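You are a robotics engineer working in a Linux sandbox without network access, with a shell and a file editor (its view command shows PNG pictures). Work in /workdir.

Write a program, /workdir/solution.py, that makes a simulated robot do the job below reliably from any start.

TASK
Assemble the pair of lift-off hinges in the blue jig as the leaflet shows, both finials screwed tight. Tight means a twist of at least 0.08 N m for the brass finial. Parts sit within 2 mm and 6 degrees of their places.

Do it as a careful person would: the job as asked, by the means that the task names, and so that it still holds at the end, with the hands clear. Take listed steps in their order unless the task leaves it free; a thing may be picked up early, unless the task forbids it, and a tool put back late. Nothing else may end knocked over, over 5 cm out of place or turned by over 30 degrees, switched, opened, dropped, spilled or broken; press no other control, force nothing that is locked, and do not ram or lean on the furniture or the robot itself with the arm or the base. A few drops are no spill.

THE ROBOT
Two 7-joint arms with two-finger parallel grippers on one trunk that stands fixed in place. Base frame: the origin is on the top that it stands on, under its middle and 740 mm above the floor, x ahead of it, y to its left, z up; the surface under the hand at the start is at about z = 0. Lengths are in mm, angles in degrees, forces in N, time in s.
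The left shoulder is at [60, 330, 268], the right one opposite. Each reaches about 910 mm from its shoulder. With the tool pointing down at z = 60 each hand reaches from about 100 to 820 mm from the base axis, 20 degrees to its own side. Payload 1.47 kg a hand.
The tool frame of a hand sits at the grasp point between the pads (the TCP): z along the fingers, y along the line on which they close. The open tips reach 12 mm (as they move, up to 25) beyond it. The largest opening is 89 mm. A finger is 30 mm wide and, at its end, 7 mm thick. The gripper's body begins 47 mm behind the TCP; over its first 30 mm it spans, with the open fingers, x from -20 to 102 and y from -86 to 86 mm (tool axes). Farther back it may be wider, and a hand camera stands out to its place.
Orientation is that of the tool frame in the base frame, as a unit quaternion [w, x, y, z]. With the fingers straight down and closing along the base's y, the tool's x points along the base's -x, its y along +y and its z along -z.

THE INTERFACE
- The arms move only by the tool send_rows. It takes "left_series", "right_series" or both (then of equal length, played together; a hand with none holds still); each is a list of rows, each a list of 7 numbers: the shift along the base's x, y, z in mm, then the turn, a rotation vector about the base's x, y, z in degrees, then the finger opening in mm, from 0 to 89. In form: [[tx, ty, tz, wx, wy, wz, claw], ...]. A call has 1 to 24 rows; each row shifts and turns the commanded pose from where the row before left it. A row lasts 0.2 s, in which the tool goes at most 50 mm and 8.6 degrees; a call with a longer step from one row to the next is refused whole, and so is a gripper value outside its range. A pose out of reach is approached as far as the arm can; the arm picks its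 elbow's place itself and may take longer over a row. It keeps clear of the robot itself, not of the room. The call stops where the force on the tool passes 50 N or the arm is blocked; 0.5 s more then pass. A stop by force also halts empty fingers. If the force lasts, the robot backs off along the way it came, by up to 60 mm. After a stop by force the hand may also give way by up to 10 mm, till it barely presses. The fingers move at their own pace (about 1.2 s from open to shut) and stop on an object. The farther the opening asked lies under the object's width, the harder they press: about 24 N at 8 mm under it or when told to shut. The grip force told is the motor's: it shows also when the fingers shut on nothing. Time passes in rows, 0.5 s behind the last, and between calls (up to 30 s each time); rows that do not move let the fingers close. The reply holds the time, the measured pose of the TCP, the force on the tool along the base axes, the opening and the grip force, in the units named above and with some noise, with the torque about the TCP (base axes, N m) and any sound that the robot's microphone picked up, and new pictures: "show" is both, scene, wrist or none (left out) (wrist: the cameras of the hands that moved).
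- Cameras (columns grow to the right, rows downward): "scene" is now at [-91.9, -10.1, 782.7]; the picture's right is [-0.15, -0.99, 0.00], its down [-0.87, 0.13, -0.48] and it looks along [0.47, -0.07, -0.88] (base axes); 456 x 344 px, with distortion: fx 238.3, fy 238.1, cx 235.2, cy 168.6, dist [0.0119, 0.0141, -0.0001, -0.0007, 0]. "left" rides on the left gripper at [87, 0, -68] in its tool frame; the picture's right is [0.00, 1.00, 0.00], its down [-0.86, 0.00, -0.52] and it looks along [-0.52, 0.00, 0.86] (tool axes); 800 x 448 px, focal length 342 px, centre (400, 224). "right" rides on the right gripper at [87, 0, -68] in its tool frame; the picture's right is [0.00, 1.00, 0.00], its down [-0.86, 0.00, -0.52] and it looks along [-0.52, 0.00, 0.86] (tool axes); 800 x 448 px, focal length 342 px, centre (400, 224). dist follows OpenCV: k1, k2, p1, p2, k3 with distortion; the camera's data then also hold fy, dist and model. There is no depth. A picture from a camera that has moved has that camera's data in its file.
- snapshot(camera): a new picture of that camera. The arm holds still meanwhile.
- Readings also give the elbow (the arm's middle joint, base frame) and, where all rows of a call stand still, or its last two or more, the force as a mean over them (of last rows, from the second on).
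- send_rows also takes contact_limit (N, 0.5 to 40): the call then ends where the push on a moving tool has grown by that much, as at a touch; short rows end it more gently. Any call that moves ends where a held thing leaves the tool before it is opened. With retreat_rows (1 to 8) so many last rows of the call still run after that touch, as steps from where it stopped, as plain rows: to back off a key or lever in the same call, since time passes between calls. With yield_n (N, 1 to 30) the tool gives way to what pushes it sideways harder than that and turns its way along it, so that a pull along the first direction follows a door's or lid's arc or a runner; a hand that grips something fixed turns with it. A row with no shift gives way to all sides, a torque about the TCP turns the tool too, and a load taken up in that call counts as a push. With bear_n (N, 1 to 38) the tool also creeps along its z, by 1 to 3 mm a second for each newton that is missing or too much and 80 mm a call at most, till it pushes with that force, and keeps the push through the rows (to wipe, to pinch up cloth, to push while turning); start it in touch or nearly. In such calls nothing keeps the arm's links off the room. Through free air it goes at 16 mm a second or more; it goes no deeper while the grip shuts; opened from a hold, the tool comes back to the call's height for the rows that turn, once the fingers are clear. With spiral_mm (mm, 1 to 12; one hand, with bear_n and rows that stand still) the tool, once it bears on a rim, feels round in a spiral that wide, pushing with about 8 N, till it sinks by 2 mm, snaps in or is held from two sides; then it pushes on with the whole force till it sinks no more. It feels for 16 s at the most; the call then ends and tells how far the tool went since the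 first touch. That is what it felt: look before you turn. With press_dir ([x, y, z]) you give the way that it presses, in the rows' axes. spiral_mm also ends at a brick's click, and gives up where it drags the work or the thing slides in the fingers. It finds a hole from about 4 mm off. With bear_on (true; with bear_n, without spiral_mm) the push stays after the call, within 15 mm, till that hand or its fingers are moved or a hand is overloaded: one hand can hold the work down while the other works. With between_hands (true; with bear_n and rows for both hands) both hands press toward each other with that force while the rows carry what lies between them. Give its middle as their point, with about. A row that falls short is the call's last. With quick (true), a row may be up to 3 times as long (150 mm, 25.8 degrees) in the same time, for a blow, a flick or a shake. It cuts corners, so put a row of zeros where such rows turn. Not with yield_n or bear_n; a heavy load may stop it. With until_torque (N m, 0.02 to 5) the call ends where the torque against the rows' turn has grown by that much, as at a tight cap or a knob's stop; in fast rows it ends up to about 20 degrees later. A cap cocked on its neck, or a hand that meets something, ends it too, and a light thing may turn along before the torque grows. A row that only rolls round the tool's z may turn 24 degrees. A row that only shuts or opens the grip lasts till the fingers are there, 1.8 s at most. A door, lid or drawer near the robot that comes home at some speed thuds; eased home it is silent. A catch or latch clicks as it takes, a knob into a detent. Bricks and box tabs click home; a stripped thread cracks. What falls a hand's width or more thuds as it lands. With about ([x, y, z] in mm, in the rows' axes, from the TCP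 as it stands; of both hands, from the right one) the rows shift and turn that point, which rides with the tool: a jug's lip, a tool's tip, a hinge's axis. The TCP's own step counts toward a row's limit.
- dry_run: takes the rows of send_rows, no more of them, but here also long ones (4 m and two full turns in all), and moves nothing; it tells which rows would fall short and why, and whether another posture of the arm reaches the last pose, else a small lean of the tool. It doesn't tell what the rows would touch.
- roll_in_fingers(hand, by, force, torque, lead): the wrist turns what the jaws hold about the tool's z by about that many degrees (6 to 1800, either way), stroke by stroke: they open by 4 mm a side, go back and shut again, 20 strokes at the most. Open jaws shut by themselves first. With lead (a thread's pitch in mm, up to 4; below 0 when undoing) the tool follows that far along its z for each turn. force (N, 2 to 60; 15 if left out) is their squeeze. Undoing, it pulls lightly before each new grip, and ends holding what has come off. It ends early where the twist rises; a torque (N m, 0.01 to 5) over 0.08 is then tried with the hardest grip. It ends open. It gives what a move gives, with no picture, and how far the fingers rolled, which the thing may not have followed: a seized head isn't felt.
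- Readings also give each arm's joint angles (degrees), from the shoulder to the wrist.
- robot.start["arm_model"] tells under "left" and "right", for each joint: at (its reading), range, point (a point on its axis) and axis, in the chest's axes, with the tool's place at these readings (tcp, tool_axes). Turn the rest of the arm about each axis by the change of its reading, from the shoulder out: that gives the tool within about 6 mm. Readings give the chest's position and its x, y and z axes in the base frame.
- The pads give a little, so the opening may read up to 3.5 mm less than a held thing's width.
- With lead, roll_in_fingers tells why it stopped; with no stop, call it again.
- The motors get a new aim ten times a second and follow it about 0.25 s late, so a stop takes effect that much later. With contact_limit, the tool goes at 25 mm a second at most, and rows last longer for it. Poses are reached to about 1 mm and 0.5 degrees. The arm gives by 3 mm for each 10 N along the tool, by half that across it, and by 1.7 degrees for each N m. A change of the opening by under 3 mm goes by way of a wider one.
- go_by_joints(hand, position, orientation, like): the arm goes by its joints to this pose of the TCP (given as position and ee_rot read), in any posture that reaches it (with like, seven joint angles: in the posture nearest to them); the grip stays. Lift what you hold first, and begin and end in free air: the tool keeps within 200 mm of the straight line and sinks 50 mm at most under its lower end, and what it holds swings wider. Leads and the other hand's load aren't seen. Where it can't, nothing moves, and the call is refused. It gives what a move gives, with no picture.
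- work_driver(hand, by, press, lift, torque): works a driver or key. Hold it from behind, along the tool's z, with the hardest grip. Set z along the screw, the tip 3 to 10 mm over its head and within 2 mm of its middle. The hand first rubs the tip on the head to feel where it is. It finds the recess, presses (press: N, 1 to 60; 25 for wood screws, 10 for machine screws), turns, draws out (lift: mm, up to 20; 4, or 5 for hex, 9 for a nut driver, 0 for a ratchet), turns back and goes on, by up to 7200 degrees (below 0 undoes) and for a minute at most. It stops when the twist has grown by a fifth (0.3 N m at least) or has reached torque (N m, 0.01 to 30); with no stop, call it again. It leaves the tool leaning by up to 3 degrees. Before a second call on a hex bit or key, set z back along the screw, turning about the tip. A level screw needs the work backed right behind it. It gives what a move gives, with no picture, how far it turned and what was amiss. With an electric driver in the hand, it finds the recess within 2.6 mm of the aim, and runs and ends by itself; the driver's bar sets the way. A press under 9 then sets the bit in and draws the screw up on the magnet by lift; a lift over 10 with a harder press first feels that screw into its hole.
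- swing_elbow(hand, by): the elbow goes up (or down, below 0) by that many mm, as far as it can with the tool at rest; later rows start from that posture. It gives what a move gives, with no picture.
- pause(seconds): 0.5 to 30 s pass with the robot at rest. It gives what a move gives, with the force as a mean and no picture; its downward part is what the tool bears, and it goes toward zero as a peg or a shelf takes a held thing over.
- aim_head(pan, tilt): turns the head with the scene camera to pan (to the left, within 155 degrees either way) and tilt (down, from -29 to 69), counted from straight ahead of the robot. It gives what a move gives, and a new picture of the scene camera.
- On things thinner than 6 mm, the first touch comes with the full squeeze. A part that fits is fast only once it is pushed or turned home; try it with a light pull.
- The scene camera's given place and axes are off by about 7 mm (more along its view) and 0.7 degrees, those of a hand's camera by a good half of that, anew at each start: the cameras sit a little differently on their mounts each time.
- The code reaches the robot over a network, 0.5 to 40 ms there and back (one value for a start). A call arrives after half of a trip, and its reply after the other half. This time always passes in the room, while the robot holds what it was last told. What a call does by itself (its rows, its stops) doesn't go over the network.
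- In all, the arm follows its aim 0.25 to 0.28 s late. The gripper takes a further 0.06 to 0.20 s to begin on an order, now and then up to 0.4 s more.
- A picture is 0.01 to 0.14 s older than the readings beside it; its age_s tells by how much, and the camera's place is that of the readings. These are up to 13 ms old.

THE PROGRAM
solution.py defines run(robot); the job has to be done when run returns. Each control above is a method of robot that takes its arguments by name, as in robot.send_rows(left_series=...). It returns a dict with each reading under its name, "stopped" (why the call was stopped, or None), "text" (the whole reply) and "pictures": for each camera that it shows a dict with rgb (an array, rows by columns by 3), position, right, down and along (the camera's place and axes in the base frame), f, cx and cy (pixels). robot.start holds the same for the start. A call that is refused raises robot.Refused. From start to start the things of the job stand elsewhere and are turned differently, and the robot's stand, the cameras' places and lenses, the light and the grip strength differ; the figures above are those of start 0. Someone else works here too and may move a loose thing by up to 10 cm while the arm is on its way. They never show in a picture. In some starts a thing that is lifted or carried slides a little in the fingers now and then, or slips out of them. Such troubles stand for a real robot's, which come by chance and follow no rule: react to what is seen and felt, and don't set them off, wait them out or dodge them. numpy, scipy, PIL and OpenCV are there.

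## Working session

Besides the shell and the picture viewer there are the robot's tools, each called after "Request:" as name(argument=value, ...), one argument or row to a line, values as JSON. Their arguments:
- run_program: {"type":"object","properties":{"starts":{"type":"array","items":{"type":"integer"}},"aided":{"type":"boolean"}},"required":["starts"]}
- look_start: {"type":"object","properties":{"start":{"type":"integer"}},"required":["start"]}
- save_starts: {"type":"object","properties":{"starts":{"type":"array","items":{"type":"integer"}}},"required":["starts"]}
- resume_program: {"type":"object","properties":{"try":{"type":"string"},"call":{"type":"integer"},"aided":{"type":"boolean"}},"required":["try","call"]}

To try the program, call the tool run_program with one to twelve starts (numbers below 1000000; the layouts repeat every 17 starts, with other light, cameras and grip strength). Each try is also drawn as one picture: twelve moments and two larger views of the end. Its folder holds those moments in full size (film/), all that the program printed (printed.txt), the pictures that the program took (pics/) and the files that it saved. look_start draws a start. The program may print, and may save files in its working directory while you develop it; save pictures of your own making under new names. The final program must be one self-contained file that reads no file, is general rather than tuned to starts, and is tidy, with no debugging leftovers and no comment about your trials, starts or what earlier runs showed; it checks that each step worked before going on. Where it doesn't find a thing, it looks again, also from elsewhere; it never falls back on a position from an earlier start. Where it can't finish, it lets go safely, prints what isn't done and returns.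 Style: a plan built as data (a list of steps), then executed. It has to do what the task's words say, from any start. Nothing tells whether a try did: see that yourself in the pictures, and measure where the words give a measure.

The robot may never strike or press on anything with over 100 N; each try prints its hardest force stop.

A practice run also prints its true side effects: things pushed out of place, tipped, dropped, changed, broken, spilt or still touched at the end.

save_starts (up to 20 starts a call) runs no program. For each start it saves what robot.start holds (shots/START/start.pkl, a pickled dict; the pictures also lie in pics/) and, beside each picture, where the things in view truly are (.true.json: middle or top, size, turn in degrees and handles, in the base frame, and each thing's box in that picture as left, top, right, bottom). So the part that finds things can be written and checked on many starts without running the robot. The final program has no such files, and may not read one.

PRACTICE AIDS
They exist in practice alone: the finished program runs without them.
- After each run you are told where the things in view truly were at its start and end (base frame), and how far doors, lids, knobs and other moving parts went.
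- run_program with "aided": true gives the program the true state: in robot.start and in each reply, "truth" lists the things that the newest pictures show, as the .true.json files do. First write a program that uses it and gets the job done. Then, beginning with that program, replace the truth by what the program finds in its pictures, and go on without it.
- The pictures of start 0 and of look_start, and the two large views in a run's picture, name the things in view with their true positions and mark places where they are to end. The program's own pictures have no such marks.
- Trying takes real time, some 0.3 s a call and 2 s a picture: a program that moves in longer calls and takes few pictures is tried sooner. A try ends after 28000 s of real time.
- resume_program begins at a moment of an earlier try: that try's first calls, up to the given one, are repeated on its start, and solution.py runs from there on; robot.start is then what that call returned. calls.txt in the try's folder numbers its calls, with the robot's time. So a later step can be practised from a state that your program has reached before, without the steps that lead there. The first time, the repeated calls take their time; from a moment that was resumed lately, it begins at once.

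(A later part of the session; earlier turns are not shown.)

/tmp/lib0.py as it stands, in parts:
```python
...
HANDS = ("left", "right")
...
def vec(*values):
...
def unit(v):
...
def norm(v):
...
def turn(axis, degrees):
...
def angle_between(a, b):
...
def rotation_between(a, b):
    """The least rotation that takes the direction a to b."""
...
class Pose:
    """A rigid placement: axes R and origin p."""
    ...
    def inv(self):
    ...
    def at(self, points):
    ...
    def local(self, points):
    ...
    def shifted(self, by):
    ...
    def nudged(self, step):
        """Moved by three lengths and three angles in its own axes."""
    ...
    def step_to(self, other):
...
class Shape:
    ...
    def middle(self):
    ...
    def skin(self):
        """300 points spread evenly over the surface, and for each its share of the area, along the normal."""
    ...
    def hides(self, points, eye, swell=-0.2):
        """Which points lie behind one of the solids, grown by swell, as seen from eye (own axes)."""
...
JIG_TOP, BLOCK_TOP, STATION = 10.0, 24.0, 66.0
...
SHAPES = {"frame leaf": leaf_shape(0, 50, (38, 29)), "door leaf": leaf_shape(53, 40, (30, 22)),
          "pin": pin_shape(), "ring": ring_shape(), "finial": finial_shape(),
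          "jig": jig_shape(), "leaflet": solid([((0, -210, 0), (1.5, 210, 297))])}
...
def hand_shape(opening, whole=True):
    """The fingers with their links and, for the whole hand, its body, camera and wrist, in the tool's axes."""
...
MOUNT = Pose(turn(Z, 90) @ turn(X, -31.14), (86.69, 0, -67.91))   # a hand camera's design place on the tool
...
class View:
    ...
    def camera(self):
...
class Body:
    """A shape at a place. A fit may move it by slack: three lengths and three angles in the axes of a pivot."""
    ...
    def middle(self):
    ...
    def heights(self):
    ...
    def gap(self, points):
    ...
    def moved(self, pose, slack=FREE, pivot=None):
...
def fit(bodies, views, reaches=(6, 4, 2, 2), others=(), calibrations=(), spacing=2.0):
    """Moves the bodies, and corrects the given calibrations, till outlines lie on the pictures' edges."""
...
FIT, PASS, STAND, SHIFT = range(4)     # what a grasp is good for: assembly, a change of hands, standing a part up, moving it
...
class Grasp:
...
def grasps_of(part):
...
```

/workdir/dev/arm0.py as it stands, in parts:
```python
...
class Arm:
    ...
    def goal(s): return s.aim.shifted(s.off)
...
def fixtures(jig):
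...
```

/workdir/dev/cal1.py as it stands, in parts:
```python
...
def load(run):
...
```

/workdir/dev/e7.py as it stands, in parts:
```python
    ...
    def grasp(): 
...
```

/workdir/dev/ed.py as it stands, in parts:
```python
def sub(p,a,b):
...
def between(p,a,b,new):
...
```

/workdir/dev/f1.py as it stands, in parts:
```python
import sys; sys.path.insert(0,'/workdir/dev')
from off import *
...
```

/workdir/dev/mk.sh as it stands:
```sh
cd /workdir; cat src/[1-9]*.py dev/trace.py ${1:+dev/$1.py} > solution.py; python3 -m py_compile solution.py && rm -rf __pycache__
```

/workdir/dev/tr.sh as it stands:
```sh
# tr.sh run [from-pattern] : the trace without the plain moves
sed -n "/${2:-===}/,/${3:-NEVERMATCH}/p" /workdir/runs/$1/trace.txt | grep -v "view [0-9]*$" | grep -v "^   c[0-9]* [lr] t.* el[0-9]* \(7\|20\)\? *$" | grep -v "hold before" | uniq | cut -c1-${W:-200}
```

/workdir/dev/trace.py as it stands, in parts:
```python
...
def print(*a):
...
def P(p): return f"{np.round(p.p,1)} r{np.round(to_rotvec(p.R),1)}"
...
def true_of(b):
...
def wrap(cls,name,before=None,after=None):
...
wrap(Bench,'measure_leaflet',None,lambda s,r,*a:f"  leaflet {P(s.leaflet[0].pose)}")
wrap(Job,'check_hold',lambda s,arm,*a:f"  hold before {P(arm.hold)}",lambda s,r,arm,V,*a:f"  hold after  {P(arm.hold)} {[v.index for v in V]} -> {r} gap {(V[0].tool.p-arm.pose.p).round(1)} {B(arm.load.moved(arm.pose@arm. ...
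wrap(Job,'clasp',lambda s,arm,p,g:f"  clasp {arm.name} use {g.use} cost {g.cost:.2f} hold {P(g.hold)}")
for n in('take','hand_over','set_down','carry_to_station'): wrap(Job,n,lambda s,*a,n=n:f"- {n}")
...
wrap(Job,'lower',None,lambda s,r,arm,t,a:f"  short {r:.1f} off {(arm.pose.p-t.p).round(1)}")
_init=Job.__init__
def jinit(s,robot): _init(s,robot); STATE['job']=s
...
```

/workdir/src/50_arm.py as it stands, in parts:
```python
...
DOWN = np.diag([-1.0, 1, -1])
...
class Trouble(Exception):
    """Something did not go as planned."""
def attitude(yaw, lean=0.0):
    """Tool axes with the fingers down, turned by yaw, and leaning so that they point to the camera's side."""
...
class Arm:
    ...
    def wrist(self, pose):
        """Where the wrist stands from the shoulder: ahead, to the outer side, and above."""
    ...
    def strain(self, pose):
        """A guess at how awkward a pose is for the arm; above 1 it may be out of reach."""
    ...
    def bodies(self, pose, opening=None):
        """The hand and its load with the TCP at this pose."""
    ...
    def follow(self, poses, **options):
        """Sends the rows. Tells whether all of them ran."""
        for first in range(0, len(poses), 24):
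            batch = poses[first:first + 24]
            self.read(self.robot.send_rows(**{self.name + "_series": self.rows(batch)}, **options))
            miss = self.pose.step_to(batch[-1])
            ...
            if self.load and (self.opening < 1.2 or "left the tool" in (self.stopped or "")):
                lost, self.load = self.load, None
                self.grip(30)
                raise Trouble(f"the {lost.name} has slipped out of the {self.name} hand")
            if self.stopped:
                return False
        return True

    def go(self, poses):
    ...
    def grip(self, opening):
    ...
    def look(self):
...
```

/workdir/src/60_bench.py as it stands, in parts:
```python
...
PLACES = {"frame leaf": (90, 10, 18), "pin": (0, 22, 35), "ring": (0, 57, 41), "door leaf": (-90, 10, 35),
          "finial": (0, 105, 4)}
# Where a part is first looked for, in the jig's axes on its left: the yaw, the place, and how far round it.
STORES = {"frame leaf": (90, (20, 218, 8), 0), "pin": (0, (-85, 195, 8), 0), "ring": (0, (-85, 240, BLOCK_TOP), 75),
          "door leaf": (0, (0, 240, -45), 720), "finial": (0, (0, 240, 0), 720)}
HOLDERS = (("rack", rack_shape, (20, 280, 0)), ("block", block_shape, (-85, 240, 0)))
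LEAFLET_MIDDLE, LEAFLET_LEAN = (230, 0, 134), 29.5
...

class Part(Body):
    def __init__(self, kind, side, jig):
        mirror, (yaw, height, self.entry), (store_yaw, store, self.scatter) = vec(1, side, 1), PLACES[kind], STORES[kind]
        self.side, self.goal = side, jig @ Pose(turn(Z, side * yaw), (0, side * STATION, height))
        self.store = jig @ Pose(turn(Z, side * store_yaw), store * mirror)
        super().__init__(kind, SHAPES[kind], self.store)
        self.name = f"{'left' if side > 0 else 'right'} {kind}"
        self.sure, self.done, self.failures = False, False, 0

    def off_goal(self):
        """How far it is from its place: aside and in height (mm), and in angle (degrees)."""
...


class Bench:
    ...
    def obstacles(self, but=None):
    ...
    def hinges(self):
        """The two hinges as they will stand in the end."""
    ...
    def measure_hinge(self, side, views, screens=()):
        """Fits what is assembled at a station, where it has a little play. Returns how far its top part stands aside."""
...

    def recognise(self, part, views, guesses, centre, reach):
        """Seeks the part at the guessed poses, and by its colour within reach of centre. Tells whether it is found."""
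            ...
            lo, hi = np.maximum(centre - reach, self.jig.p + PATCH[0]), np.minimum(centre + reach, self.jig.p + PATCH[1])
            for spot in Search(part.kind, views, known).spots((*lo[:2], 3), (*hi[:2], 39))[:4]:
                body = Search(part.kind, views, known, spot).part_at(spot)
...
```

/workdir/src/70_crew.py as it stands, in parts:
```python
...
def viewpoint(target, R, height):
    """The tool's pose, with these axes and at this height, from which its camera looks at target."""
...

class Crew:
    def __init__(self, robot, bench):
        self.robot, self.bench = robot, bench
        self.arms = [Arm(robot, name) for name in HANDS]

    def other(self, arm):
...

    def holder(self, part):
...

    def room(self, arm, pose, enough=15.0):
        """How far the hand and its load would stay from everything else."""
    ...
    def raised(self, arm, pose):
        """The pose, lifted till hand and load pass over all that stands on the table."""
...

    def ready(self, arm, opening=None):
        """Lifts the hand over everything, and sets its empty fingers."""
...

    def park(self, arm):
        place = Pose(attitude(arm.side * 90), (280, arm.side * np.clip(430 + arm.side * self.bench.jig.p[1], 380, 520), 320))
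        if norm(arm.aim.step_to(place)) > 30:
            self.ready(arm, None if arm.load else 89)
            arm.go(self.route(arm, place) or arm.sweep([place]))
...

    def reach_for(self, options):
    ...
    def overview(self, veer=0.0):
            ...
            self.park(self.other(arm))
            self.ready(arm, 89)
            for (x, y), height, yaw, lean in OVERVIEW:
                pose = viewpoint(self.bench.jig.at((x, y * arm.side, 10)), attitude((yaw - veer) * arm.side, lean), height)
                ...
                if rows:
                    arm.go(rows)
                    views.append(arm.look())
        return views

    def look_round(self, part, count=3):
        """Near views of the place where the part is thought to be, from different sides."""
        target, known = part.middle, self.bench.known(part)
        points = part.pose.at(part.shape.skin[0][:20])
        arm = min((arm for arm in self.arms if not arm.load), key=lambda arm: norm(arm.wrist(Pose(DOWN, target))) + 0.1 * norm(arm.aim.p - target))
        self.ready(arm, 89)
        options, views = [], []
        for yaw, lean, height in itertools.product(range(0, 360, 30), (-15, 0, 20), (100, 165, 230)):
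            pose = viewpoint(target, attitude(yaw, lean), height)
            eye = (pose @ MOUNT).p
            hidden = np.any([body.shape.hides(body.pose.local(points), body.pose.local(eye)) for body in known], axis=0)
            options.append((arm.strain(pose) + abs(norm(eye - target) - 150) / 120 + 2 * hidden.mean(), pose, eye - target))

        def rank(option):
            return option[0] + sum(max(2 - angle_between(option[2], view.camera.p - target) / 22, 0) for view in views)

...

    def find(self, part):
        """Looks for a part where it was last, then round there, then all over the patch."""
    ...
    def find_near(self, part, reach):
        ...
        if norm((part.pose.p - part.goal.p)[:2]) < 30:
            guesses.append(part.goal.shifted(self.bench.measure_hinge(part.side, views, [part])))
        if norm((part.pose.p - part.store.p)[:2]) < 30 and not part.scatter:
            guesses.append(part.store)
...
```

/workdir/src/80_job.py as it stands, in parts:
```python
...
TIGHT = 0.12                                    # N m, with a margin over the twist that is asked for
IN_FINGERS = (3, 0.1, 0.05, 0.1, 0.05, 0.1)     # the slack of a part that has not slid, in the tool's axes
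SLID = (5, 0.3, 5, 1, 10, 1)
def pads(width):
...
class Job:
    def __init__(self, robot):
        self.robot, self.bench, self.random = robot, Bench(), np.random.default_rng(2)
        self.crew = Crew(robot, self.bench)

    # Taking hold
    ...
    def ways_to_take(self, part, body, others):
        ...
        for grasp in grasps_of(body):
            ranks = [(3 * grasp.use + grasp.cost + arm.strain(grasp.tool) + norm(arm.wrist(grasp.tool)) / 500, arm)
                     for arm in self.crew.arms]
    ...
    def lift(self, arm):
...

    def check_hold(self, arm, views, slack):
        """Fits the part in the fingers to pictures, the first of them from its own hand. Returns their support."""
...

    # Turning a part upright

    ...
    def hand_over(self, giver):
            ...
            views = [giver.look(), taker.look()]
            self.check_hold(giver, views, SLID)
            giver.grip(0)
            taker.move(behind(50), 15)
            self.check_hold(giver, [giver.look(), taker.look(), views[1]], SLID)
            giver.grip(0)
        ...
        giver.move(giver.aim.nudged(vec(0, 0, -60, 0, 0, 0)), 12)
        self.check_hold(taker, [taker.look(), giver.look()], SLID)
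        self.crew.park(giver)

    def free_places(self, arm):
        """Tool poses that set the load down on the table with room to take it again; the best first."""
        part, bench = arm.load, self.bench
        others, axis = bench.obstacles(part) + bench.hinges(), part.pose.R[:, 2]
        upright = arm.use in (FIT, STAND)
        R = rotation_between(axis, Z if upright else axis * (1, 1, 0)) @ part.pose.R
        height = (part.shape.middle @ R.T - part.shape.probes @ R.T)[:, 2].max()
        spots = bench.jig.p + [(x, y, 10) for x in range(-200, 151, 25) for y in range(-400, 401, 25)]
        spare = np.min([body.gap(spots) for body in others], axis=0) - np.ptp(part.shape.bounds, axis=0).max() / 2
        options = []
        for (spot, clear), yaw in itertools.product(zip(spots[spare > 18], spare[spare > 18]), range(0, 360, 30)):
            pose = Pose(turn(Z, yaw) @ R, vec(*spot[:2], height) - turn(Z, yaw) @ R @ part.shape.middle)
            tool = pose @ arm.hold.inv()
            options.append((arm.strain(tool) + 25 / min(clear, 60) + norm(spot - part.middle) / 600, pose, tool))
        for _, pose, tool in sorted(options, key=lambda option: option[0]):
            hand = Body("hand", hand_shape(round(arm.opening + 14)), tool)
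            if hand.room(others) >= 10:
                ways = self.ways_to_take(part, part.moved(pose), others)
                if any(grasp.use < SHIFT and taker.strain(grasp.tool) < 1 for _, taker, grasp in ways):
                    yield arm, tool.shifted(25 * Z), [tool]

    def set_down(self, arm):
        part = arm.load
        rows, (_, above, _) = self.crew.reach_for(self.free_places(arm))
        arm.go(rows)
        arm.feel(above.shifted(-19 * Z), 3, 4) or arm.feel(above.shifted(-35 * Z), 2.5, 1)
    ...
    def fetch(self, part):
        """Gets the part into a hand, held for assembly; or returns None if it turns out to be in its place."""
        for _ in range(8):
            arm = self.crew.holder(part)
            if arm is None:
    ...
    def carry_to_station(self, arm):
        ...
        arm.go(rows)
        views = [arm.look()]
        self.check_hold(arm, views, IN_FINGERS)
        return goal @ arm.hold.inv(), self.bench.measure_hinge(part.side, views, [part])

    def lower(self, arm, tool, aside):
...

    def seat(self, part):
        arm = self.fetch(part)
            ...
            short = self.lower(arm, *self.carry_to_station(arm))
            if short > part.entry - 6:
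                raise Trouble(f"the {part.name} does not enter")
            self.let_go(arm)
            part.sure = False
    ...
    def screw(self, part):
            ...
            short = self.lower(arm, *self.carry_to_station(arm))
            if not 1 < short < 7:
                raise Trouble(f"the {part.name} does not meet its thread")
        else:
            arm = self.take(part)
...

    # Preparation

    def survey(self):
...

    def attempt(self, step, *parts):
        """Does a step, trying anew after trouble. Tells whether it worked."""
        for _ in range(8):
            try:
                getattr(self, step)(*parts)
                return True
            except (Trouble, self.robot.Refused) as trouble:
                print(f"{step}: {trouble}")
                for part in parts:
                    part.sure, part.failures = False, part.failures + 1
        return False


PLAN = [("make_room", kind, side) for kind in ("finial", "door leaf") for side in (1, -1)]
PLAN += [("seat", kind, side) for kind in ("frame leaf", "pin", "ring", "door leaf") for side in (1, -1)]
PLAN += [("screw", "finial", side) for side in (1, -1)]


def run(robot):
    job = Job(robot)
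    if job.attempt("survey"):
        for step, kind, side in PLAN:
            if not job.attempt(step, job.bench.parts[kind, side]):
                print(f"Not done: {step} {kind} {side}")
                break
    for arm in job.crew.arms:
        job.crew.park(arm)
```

```bash
cd /workdir; W=200 sh dev/tr.sh 021_start2 "screw ..left" | grep -v "dry:" | head -120
```

```text
=== screw ['left finial'] c334 real 397
- take
      judge [57] finial mid [350.2 316.1   8.3] tilt 90.0 az 92 sup 0.63 merit 0.62 moved [-0.1 -0.6  0. ]
   c341 l t490.0 n4 p[350.2 320.9  26.1] y90 l0 e[0.2 0.1 0.1] F[-0.6, -0.6, -0.7] w34.1 j7 -102 el560 4  
  clasp left use 3 cost 0.00 hold [18.  -0.  17.7] r[-69.3 -69.3  69.3]
- set_down
   c347 l t529.2 n5 p[478.2 300.   32.1] y240 l0 e[ 0.4 -0.7  0. ] F[-0.3, 0.2, -0.1] w16.6 j7 22 el476 3  
   c348 l t531.3 n16 p[476.6 299.3  26.2] y239 l0 e[-1.2 -1.4 10.1] F[1.0, 0.4, 0.0] w16.6 j7 22 el474 2.5 TOUCH 
- find left finial
      judge [60, 59, 58] finial mid [479.  303.    8.4] tilt 90.2 az -120 sup 0.77 merit 0.74 moved [-0.3 -0.5  0. ]
      spot [479. 302.   9.] [59, 60, 58] finial mid [479.  302.9   8.3] tilt 90.0 az -120 sup 0.77 merit 0.75
  recognise True finial mid [479.  303.    8.4] tilt 90.2 az -120 | true [479.0, 303.0, 8.0] yaw -30.0 tilt 90 (1.2s)
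- take
      judge [61] finial mid [479.4 303.3   8.4] tilt 90.2 az -118 sup 0.60 merit 0.57 moved [ 0.5  0.3 -0. ]
   c369 l t561.6 n4 p[479.3 303.   29.2] y240 l15 e[0.3 0.5 0.1] F[-0.6, 0.0, -0.1] w33.1 j7 35 el472 4  
  clasp left use 3 cost 0.00 hold [ 8.1  0.  23.6] r[-80.2 -80.2  61.5]
- set_down
   c374 l t584.8 n5 p[479.8 305.1  35.6] y240 l15 e[-0.4  0.3  0.5] F[-0.2, -0.1, 0.0] w16.9 j7 35 el477 3  
   c375 l t587.0 n16 p[480.4 305.5  29.4] y240 l15 e[ 0.2  0.7 10.3] F[0.1, 0.0, -0.6] w16.9 j7 35 el473 2.5 TOUCH 
- find left finial
      judge [64, 63, 62] finial mid [479.8 305.9   7. ] tilt 90.1 az -120 sup 0.66 merit 0.63 moved [-0.7  0.3 -1.6]
      spot [480. 306.   8.] [64, 63, 62] finial mid [480.9 306.    8.3] tilt 90.0 az -117 sup 0.60 merit 0.57
  recognise True finial mid [479.8 305.9   7. ] tilt 90.1 az -120 | true [481.0, 306.0, 8.0] yaw -30.0 tilt 90 (1.6s)
- take
      judge [65] finial mid [479.9 306.    7. ] tilt 90.1 az -120 sup 0.79 merit 0.77 moved [0.1 0.  0. ]
   c396 l t618.1 n6 p[479.4 305.7  27.6] y241 l15 e[-0.1  0.4  2.9] F[-0.7, 0.2, 0.0] w34.2 j7 43 el498 4 TOUCH 
  clasp left use 3 cost 0.00 hold [ 8.1 -0.  23.6] r[-80.2 -80.2  61.5]
- set_down
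   c402 l t642.6 n5 p[478.4 303.   36.9] y241 l15 e[-1.2 -0.6  1.2] F[-0.3, 0.4, -0.1] w16.7 j7 45 el502 3  
   c403 l t645.2 n16 p[479.4 303.6  29.1] y241 l15 e[-0.2  0.   9.4] F[0.2, 0.2, -0.1] w16.7 j7 44 el498 2.5 TOUCH 
- find left finial
      judge [68, 67, 66] finial mid [480.2 304.9   7.8] tilt 90.1 az -119 sup 0.73 merit 0.70 moved [ 0.1 -0.   0. ]
      spot [480. 305.   9.] [68, 67, 66] finial mid [480.5 305.    8.3] tilt 90.0 az -118 sup 0.71 merit 0.69
  recognise True finial mid [480.2 304.9   7.8] tilt 90.1 az -119 | true [480.0, 305.0, 8.0] yaw -29.0 tilt 90 (1.3s)
- take
      judge [69] finial mid [479.8 305.4   7.8] tilt 90.1 az -119 sup 0.74 merit 0.72 moved [-0.5  0.5  0. ]
   c424 l t677.0 n6 p[470.7 288.   25.2] y241 l60 e[ 0.1 -0.9  2.3] F[0.0, -0.7, 0.0] w34.0 j7 155 el500 4 TOUCH 
  clasp left use 2 cost 1.23 hold [ 0.3  0.  36.9] r[-110.4 -110.4   29.6]
- set_down
   c430 l t688.9 n5 p[496.4 295.5  39. ] y151 l30 e[ 0.6 -0.6  0. ] F[-1.0, -0.4, -1.3] w16.7 j7 -27 el479 3  
   c431 l t691.3 n16 p[495.9 295.7  32.5] y151 l30 e[ 0.1 -0.4  9.5] F[-0.3, 0.5, 0.0] w16.7 j7 -28 el477 2.5 TOUCH 
!! screw: the left finial cannot be taken as assembly needs it
- find left finial
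      judge [70, 71, 72] finial mid [480.9 304.5  13. ] tilt 0.2 az -69 sup 0.80 merit 0.76 moved [0.5 0.  0.2]
      spot [481. 304.  13.] [70, 71, 72] finial mid [480.9 304.5  13.2] tilt 0.0 az -86 sup 0.79 merit 0.76
  recognise True finial mid [480.9 304.5  13. ] tilt 0.2 az -69 | true [481.0, 304.0, 13.0] yaw -176.0 tilt 0 (1.6s)
- take
      judge [73] finial mid [481.  304.4  13. ] tilt 0.2 az -69 sup 0.82 merit 0.77 moved [ 0.1 -0.1  0. ]
   c452 l t723.1 n4 p[480.3 304.7  33.9] y150 l1 e[-0.7  0.4  0.1] F[0.4, -0.3, 0.0] w34.0 j7 -43 el538 4  
  clasp left use 0 cost 0.00 hold [ 0.  0. 34.] r[  0. 180.   0.]
- carry_to_station
  hold after  [ 0.7 -0.1 34. ] r[  -0.  -179.8   -0. ] [74] -> 0.7178683387915711 gap [0.  0.3 0.2] finial mid [330.7  -4.6 153.2] tilt 0.3 az -60 | true [331.0, -4.0, 153.0] yaw 124.0 tilt 0 (0.0s)
  hinge aside [ 0.4  0.8 -0. ] (0.1s)
   c461 l t734.7 n11 p[329.8  -3.2 143.5] y90 l0 e[-0.9 -0.4  8.5] F[0.2, 0.0, 0.0] w16.5 j7 -38 el560 5 TOUCH 
  short 4.5 off [-0.5  0.4  4.5] (0.0s)
   roll 462 {'stopped': None, 'time': 783.4, 'fingers rolled': 720.0, 'strokes': 6} [329.2, -3.8, 140.9]
   roll 463 {'stopped': 'the twist at the wrist rose to the torque asked for', 'time': 828.2, 'fingers rolled': 524.0, 'strokes': 6} [330.7, -4.6, 139.3]
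- find left finial
  hinge aside [-0.1 -0.   0. ] (0.1s)
      judge [75, 77, 76] finial mid [330.6  -4.2 119.2] tilt 0.1 az 98 sup 0.68 merit 0.58 moved [ 0.7 -0.4 -3.5]
      judge [75, 77, 76] finial mid [330.6  -4.1 118.1] tilt 0.1 az 44 sup 0.73 merit 0.67 moved [ 0.3  0.  -0.1]
  recognise True finial mid [330.6  -4.1 118.1] tilt 0.1 az 44 | true [330.0, -4.0, 118.0] yaw -55.0 tilt 0 (0.7s)
=== screw ['right finial'] c474 real 715
- take
      judge [78] finial mid [208.2 -76.9   8.3] tilt 90.0 az -166 sup 0.72 merit 0.71 moved [0.4 0.6 0. ]
   c485 r t863.8 n6 p[189.5 -80.6  25.3] y166 l60 e[-0.4  0.8  1.8] F[-0.2, -0.9, 0.6] w34.3 j7 175 el546 4 TOUCH 
  clasp right use 2 cost 1.23 hold [ 0.3 -0.  36.9] r[-110.4 -110.4   29.6]
- set_down
   c492 r t878.9 n5 p[209.5 -55.1  38.4] y106 l30 e[-0.6 -1.6 -0.3] F[0.0, -0.4, 0.3] w17.0 j7 -12 el536 3  
   c493 r t881.2 n16 p[210.  -54.6  32.3] y106 l30 e[-0.1 -1.1  9.6] F[0.3, 0.6, 0.2] w17.0 j7 -12 el534 2.5 TOUCH 
- find right finial
      judge [79, 81, 80] finial mid [205.2 -71.6  13.3] tilt 0.4 az 94 sup 0.77 merit 0.73 moved [-0.  -0.3  0.4]
      spot [205. -72.  13.] [79, 81, 80] finial mid [205.2 -71.7  13.3] tilt 0.0 az 7 sup 0.76 merit 0.73
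  recognise True finial mid [205.2 -71.6  13.3] tilt 0.4 az 94 | true [205.0, -71.0, 13.0] yaw 85.0 tilt 0 (1.7s)
- take
      judge [82] finial mid [205.4 -71.4  13.3] tilt 0.4 az 94 sup 0.81 merit 0.77 moved [ 0.2  0.3 -0. ]
   c514 r t913.3 n5 p[204.6 -71.9  34.8] y135 l1 e[-0.8 -0.6  0.7] F[0.4, -0.2, -0.4] w33.8 j7 24 el564 4  
  clasp right use 0 cost 0.00 hold [ 0.  0. 34.] r[  0. 180.   0.]
- carry_to_station
  hold after  [ 0.5  0.  34.7] r[   0.  -179.8    0. ] [83] -> 0.7222420053959685 gap [-0.3 -0.3 -0.1] finial mid [ 329.7 -137.9  151.6] tilt 0.2 az 137 | true [329.0, -138.0, 151.0] yaw 130.0 tilt 0 
  hinge aside [-0.  -1.1 -0. ] (0.0s)
   c523 r t924.5 n12 p[ 330.5 -137.   144.3] y90 l0 e[0.3 0.7 8.6] F[-0.8, -0.3, 0.8] w16.7 j7 -30 el535 5 TOUCH 
  short 4.6 off [ 0.3 -0.4  4.6] (0.0s)
   roll 524 {'stopped': None, 'time': 964.2, 'fingers rolled': 720.0, 'strokes': 5} [330.5, -136.4, 141.5]
   roll 525 {'stopped': 'the twist at the wrist rose to the torque asked for', 'time': 1009.1, 'fingers rolled': 519.0, 'strokes': 5} [330.6, -136.1, 139.7]
- find right finial
  hinge aside [ 0.6 -0.5 -0. ] (0.1s)
      judge [84, 86, 85] finial mid [ 331.1 -136.4  119.3] tilt 0.3 az -34 sup 0.61 merit 0.54 moved [ 0.7  0.1 -3.5]
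      judge [84, 86, 85] finial mid [ 331.  -136.4  118.2] tilt 0.1 az -41 sup 0.67 merit 0.63 moved [ 0.2  0.2 -0.1]
  recognise True finial mid [ 331.  -136.4  118.2] tilt 0.1 az -41 | true [331.0, -137.0, 118.0] yaw -44.0 tilt 0 (0.6s)
```

```bash
cd /workdir; cat dev/ed.py; cat > /tmp/e.py <<'E'
import sys; sys.path.insert(0,'/workdir/dev')
from ed import *
A='/workdir/src/50_arm.py'; Bn='/workdir/src/60_bench.py'; C='/workdir/src/70_crew.py'; J='/workdir/src/80_job.py'
sub(A,'''            batch = poses[first:first + 24]
''','''            start, batch = self.pose, poses[first:first + 24]
''')
sub(A,'''                lost, self.load = self.load, None
                self.grip(30)
                raise Trouble(f"the {lost.name} has slipped out of the {self.name} hand")
''','''                lost, self.load = self.load, None
                behind = unit(start.p - self.pose.p) * min(60, norm(start.p - self.pose.p))
                lost.pose = lost.pose.shifted(vec(*behind[:2], 10 - lost.middle[2]))
                self.grip(30)
                raise Trouble(f"the {lost.name} has slipped out of the {self.name} hand")
''')
between(Bn,'# Where a part is first looked for','HOLDERS =','''# Where a part is first looked for, on the jig's left: its yaw, its middle, and how far round that it may lie.
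STORES = {"frame leaf": (90, (20, 239, 58), 0), "pin": (0, (-85, 195, 46), 0), "ring": (0, (-85, 240, 27), 75),
          "door leaf": (0, (0, 240, 5), 720), "finial": (0, (0, 240, 13), 720)}
''')
between(Bn,'        mirror, (yaw, height','        super().__init__','''        (yaw, height, self.entry), (store_yaw, store, self.scatter) = PLACES[kind], STORES[kind]
        self.side, self.goal = side, jig @ Pose(turn(Z, side * yaw), (0, side * STATION, height))
        self.store = jig @ Pose(turn(Z, side * store_yaw), vec(1, side, 1) * store) @ Pose(None, -SHAPES[kind].middle)
''')
sub(Bn,"(*hi[:2], 39))","(*hi[:2], 51))")
sub(Bn,'''    def recognise(self''','''    def review(self, views):
        """Finds all the loose parts anew."""
        for part in self.parts.values():
            if part.scatter and not part.done:
                part.sure = self.recognise(part, views, [part.pose], part.middle, 130)

    def recognise(self''')

between(C,'    def ready(self','    def park(self','''    def ready(self, arm):
        """Lifts the hand over everything; empty fingers open, out of the camera's sight."""
        above = self.raised(arm, arm.aim)
        if above.p[2] > arm.aim.p[2] + 3:
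            arm.move(above, 25)
        if not arm.load and arm.claw < 85:
            arm.grip(89)

''')
sub(C,"self.ready(arm, None if arm.load else 89)","self.ready(arm)")
sub(C,'''            self.ready(arm, 89)
            for (x, y)''','''            self.ready(arm)
            for (x, y)''')
sub(C,'''                    arm.go(rows)
                    views.append(arm.look())
        return views

    def look_round''','''                    arm.follow(rows)
                    views.append(arm.look())
        return views

    def look_round''')
between(C,'    def look_round','        def rank(option)','''    def look_round(self, part, count=3):
        """Near views of the place where the part is thought to be, from different sides."""
        target, known = part.middle, self.bench.known(part)
        arm = min(self.arms, key=lambda arm: norm(arm.wrist(Pose(DOWN, target))) + 0.1 * norm(arm.aim.p - target))
        self.ready(arm)
        options, views = [], []
        for yaw, lean, height in itertools.product(range(0, 360, 30), (-15, 0, 20), (100, 165, 230)):
            pose = viewpoint(target, attitude(yaw, lean), height)
            eye = pose.at(MOUNT.p)
            cost = arm.strain(pose) + abs(norm(eye - target) - 150) / 120 + 2 * hidden_share(part, eye, known)
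            options.append((cost, pose, eye - target))

''')
between(C,'''            arm.go(rows)
            views.append(arm.look())
        return views

    def find(self''','    def find(self','''            arm.follow(rows)
            views.append(arm.look())
        return views

    def side_view(self, holder):
        """A picture of a held part by the other hand's camera, as near as can be along the line on which the fingers shut."""
        arm, part, options = self.other(holder), holder.load, []
        screens = [body for body in self.bench.known(part) if body.gap(part.middle) < 120] + holder.bodies(holder.pose)[:1]
        own_sight = unit(holder.pose.at(MOUNT.p) - part.middle)
        for bearing, slope, roll in itertools.product(range(0, 360, 20), (45, 60), range(0, 360, 45)):
            R = turn(Z, bearing) @ turn(Y, slope) @ attitude(roll)
            for distance in (105, 140):
                pose = Pose(R, part.middle - R @ (30, 0, distance))
                if arm.strain(pose) < 1.2:
                    sight = unit(pose.at(MOUNT.p) - part.middle)
                    cost = 3 * hidden_share(part, pose.at(MOUNT.p), screens) + (sight @ own_sight) ** 2 - abs(sight @ holder.pose.R[:, 1])
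                    options.append((arm.strain(pose) + cost + distance / 200 + 0.2 * part.failures * self.random.random(), pose))
        self.ready(arm)
        options.sort(key=lambda option: option[0])
        arm.follow(self.reach_for((arm, pose, []) for _, pose in options if self.room(arm, pose, 25) >= 25)[0])
        view = arm.look()
        self.park(arm)
        return view

''')
sub(C,'''class Crew:
    def __init__(self, robot, bench):
        self.robot, self.bench = robot, bench
''','''def hidden_share(part, eye, screens):
    points = part.pose.at(part.shape.skin[0][:30])
    return np.any([body.shape.hides(body.pose.local(points), body.pose.local(eye)) for body in screens], axis=0).mean()


class Crew:
    def __init__(self, robot, bench):
        self.robot, self.bench, self.random = robot, bench, np.random.default_rng(2)
''')
sub(C,'''            guesses.append(part.goal.shifted(self.bench.measure_hinge(part.side, views, [part])))
''','''            aside = self.bench.measure_hinge(part.side, views, [part])
            guesses += [part.goal.shifted(aside + height * Z) for height in range(0, min(part.entry, 18) + 1, 4)]
''')

between(J,'    def check_hold','    # Turning a part upright','''    def check_hold(self, arm, views):
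        """Finds how the part lies in the fingers, from pictures by its own hand (the first) and by the other."""
        part, tool = arm.load, views[0].tool
        pivot, screens = tool @ pads(arm.opening), [Body("hand", hand_shape(round(arm.opening), False), tool)]

        def fitted(x, z, tilt, slack, views):
            slid = pivot.nudged(vec(x, 0, z, 0, tilt, 0))
            body = part.moved(slid @ pivot.inv() @ tool @ arm.hold, slack, slid)
            fit([body], views, (6, 4, 2, 2), screens, spacing=1.5)
            return body

        best = fitted(0, 0, 0, SLID, views)
        for scale in (1, 2, 3):
            for slide in scale * np.array(list(itertools.product((0, -3, 3), (0, 3), (0, -4, 4))))[1:]:
                best = max(best, fitted(*slide, SLID, views), key=lambda body: body.support + 0.02 * (body is best))
            if best.support > 0.6:
                break
        steady = fitted(0, 0, 0, IN_FINGERS, views[:1])
        apart = np.linalg.norm(best.pose.at(part.shape.probes) - steady.pose.at(part.shape.probes), axis=1).max()
        self.noted = best, steady, apart
        arm.hold = tool.inv() @ (steady if apart < 1 or best.support < 0.4 else best).pose
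        part.pose = arm.pose @ arm.hold

''')
sub(J,"self.check_hold(giver, views, SLID)","self.check_hold(giver, views)")
sub(J,"views[1]], SLID)","views[1]])")
sub(J,"giver.look()], SLID)","giver.look()])")
sub(J,'''        self.robot, self.bench, self.random = robot, Bench(), np.random.default_rng(2)
        self.crew = Crew(robot, self.bench)
''','''        self.robot, self.bench, self.random = robot, Bench(), np.random.default_rng(3)
        self.crew = Crew(robot, self.bench)
''')
sub(J,"(3 * grasp.use + grasp.cost","(DETOUR[grasp.use] + grasp.cost")
sub(J,"IN_FINGERS = ","DETOUR = {FIT: 0, PASS: 3, STAND: 6, SHIFT: 11}\nIN_FINGERS = ")
between(J,'    def free_places','    def set_down','''    def free_places(self, arm):
        """Tool poses that set the load down on the table with room to take it again; the best first."""
        part, bench = arm.load, self.bench
        others, axis = bench.obstacles(part) + bench.hinges(), part.pose.R[:, 2]
        R = rotation_between(axis, Z if arm.use in (FIT, STAND) else axis * (1, 1, 0)) @ part.pose.R
        resting = part.moved(Pose(R, -R @ part.shape.middle))
        resting.pose = resting.pose.shifted(-resting.heights.min() * Z)
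        grasps = sorted((grasp for grasp in grasps_of(resting) if grasp.use < SHIFT), key=lambda grasp: DETOUR[grasp.use] + grasp.cost)
        grasps = list(itertools.islice((grasp for grasp in grasps if self.room_for(grasp, resting, [])), 3))
        spots = bench.jig.p * (1, 1, 0) + [(x, y, 0) for x in range(-200, 151, 25) for y in range(-400, 401, 25)]
        spare = np.min([body.gap(spots + 10 * Z) for body in others], axis=0) - np.ptp(part.shape.bounds, axis=0).max() / 2
        costs = [25 / np.clip(clear, 1, 60) + norm(spot - part.middle) / 600 for spot, clear in zip(spots, spare)]
        options = []
        for i, yaw in itertools.product([i for i in np.argsort(costs)[:60] if spare[i] > 18], range(0, 360, 30)):
            move = Pose(turn(Z, yaw), spots[i])
            later = min((taker.strain(move @ grasp.tool) for grasp in grasps for taker in self.crew.arms), default=0)
            options.append((costs[i] + arm.strain(move @ resting.pose @ arm.hold.inv()) + later, move))
        for _, move in sorted(options, key=lambda option: option[0]):
            tool, body = move @ resting.pose @ arm.hold.inv(), part.moved(move @ resting.pose)
            again = (Grasp(grasp.use, move @ grasp.tool, body.pose, grasp.width, 0) for grasp in grasps)
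            if Body("hand", hand_shape(round(arm.opening + 14)), tool).room(others) >= 10:
                if not grasps or any(self.room_for(grasp, body, others) > 5 for grasp in again):
                    yield arm, tool.shifted(25 * Z), [tool]

''')
sub(J,"        for _ in range(8):\n            arm = self.crew.holder(part)","        for _ in range(10):\n            arm = self.crew.holder(part)")
sub(J,'''        views = [arm.look()]
        self.check_hold(arm, views, IN_FINGERS)
        return goal @ arm.hold.inv(), self.bench.measure_hinge(part.side, views, [part])
''','''        side_view = self.crew.side_view(arm)
        arm.grip(0)
        views = [arm.look(), side_view]
        self.check_hold(arm, views)
        aside = self.bench.measure_hinge(part.side, views, [part, *arm.bodies(arm.pose)[:1]])
        return goal @ arm.hold.inv(), aside + turn(Z, 137 * part.misses) @ X * min(0.5 * part.misses, 1.5)
''')
sub(J,'''            if short > part.entry - 6:
                raise Trouble(f"the {part.name} does not enter")
''','''            if short > 12:
                self.withdraw(arm)
''')
sub(J,'''            if not 1 < short < 7:
                raise Trouble(f"the {part.name} does not meet its thread")
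''','''            if not 1 < short < 7:
                self.withdraw(arm)
''')
sub(J,'''    def seat(self''','''    def withdraw(self, arm):
        part = arm.load
        part.misses += 1
        self.lift(arm)
        raise Trouble(f"the {part.name} does not enter")

    def seat(self''')
sub(Bn,"self.sure, self.done, self.failures = False, False, 0","self.sure, self.done, self.failures, self.misses = False, False, 0, 0")
T='/workdir/dev/trace.py'
between(T,"wrap(Job,'check_hold'","wrap(Job,'clasp'",'''def hold_text(s,r,arm,V):
    best,steady,apart=s.noted; t=V[0].tool; pv=t@pads(arm.opening)
    d=pv.step_to(best.pose@steady.pose.inv()@pv)
    return f"  hold after  {P(arm.hold)} {[v.index for v in V]} sup {steady.support:.2f}/{best.support:.2f} apart {apart:.1f} d{d.round(1)} mid {arm.load.middle.round(1)} tilt {angle_between(arm.load.pose.R[:,2],Z):.1f} {true_of(arm.load)}"
wrap(Job,'check_hold',lambda s,arm,*a:f"  hold before {P(arm.hold)}",hold_text)
wrap(Crew,'side_view',lambda s,a:'- side view',lambda s,r,a:f'  side view {r.index} from {(r.camera.p-a.load.middle).round()}')
''')
E
python3 /tmp/e.py && sh dev/mk.sh && sed -n '/def screw/,$p' src/80_job.py | head -5
```

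```text
def sub(p,a,b):
    p='/workdir/'+p; s=open(p).read(); assert s.count(a)==1,(p,a,s.count(a)); open(p,'w').write(s.replace(a,b))
def between(p,a,b,new):
    p='/workdir/'+p; s=open(p).read(); assert s.count(a)==1,(p,a,s.count(a)); i=s.index(a); j=s.index(b,i+1) if b else len(s); open(p,'w').write(s[:i]+new+s[j:])Traceback (most recent call last):
  File "/tmp/e.py", line 4, in <module>
    sub(A,'''            batch = poses[first:first + 24]
    ~~~^^^^^^^^^^^^^^^^^^^^^^^^^^^^^^^^^^^^^^^^^^^^^^^^^
    ''','''            start, batch = self.pose, poses[first:first + 24]
    ^^^^^^^^^^^^^^^^^^^^^^^^^^^^^^^^^^^^^^^^^^^^^^^^^^^^^^^^^^^^^^^^^^^^
    ''')
    ^^^^
  File "/workdir/dev/ed.py", line 2, in sub
    p='/workdir/'+p; s=open(p).read(); assert s.count(a)==1,(p,a,s.count(a)); open(p,'w').write(s.replace(a,b))
                       ~~~~^^^
FileNotFoundError: [Errno 2] No such file or directory: '/workdir//workdir/src/50_arm.py'
```

```bash
cd /workdir; sed -i "s#'/workdir/src/#'src/#g; s#'/workdir/dev/trace.py'#'dev/trace.py'#" /tmp/e.py; python3 /tmp/e.py && sh dev/mk.sh; cat dev/x1.py | head -30
```

```text
def run(robot):
    robot=Spy(robot); job=Job(robot); R=job.crew.arms[1]; R.claw=0
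    R.look()
    for i in range(8):
        R.feel(R.aim.shifted(3*Z),20,5); R.look(); say([(t['centre'],t['yaw'],t['tilt'],t['foot_top_z']) for t in STATE['truth'] if 'door' in t['name']], R.last['right_finger_force'])
    savelog()
```

```bash
cd /workdir; cat > /tmp/e.py <<'E'
import sys; sys.path.insert(0,'/workdir/dev')
from ed import *
A='src/50_arm.py'; Bn='src/60_bench.py'; C='src/70_crew.py'; J='src/80_job.py'; T='dev/trace.py'
sub(J,'''    # Preparation
''','''    def check(self, frame):
        """Measures what shows of a finished hinge."""
        shown = [part for part in self.bench.parts.values() if part.side == frame.side and part.kind != "pin"]
        views = self.crew.look_round(self.bench.parts["ring", frame.side])
        bodies = [part.moved(part.pose, (1, 1, 1, 1, 1, 2)) for part in shown]
        fit(bodies, views, (6, 4, 2, 2), self.bench.fixtures[:1], spacing=1.5)
        for part, body in zip(shown, bodies):
            part.pose, part.support = body.pose, body.support
        for part in shown:
            aside, above, angle = part.off_goal()
            if math.hypot(aside, above) > 2 or angle > 6:
                raise Trouble(f"the {part.name} is off its place")

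    # Preparation
''')
between(J,'    def attempt(self',None,'''    def attempt(self, step, *parts):
        """Does a step, trying anew after trouble. Tells whether it worked."""
        for count in range(8):
            try:
                if count % 3 == 2 and parts and not self.crew.holder(parts[0]):
                    self.bench.review(self.crew.overview())
                getattr(self, step)(*parts)
                return True
            except (Trouble, self.robot.Refused) as trouble:
                print(f"{step}: {trouble}")
                for part in parts:
                    part.sure, part.failures = False, part.failures + 1
        return False

    def leave(self):
        """Puts down what a hand still holds, and takes both hands clear."""
        for arm in self.crew.arms:
            if arm.load:
                self.set_down(arm)
        for arm in self.crew.arms:
            self.crew.park(arm)


SIDES = (1, -1)
PLAN = [("survey",)]
PLAN += [("make_room", (kind, side)) for kind in ("finial", "door leaf") for side in SIDES]
PLAN += [("seat", (kind, side)) for kind in ("frame leaf", "pin", "ring", "door leaf") for side in SIDES]
PLAN += [("screw", ("finial", side)) for side in SIDES]
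PLAN += [("check", ("frame leaf", side)) for side in SIDES]


def run(robot):
    job = Job(robot)
    for number, (step, *keys) in enumerate(PLAN):
        if not job.attempt(step, *(job.bench.parts[key] for key in keys)):
            print("Not done:", ", ".join(" ".join([step, *(name_of(*key) for key in keys)]) for step, *keys in PLAN[number:]))
            break
    job.attempt("leave")
''')
sub(Bn,'''        self.name = f"{'left' if side > 0 else 'right'} {kind}"
''','''        self.name = name_of(kind, side)
''')
sub(Bn,'''class Part(Body):''','''def name_of(kind, side):
    return f"{HANDS[side < 0]} {kind}"


class Part(Body):''')
sub(T,"_init=Job.__init__","""wrap(Job,'check',None,lambda s,r,f:'\\n'.join(f"  final {p.name} off {np.round(p.off_goal(),1)} d{(p.middle-p.goal.at(p.shape.middle)).round(1)} sup {p.support:.2f} {true_of(p)}" for p in s.bench.parts.values() if p.side==f.side and p.kind!='pin'))
_init=Job.__init__""")
E
python3 /tmp/e.py && sh dev/mk.sh
```

```text
(no output)
```

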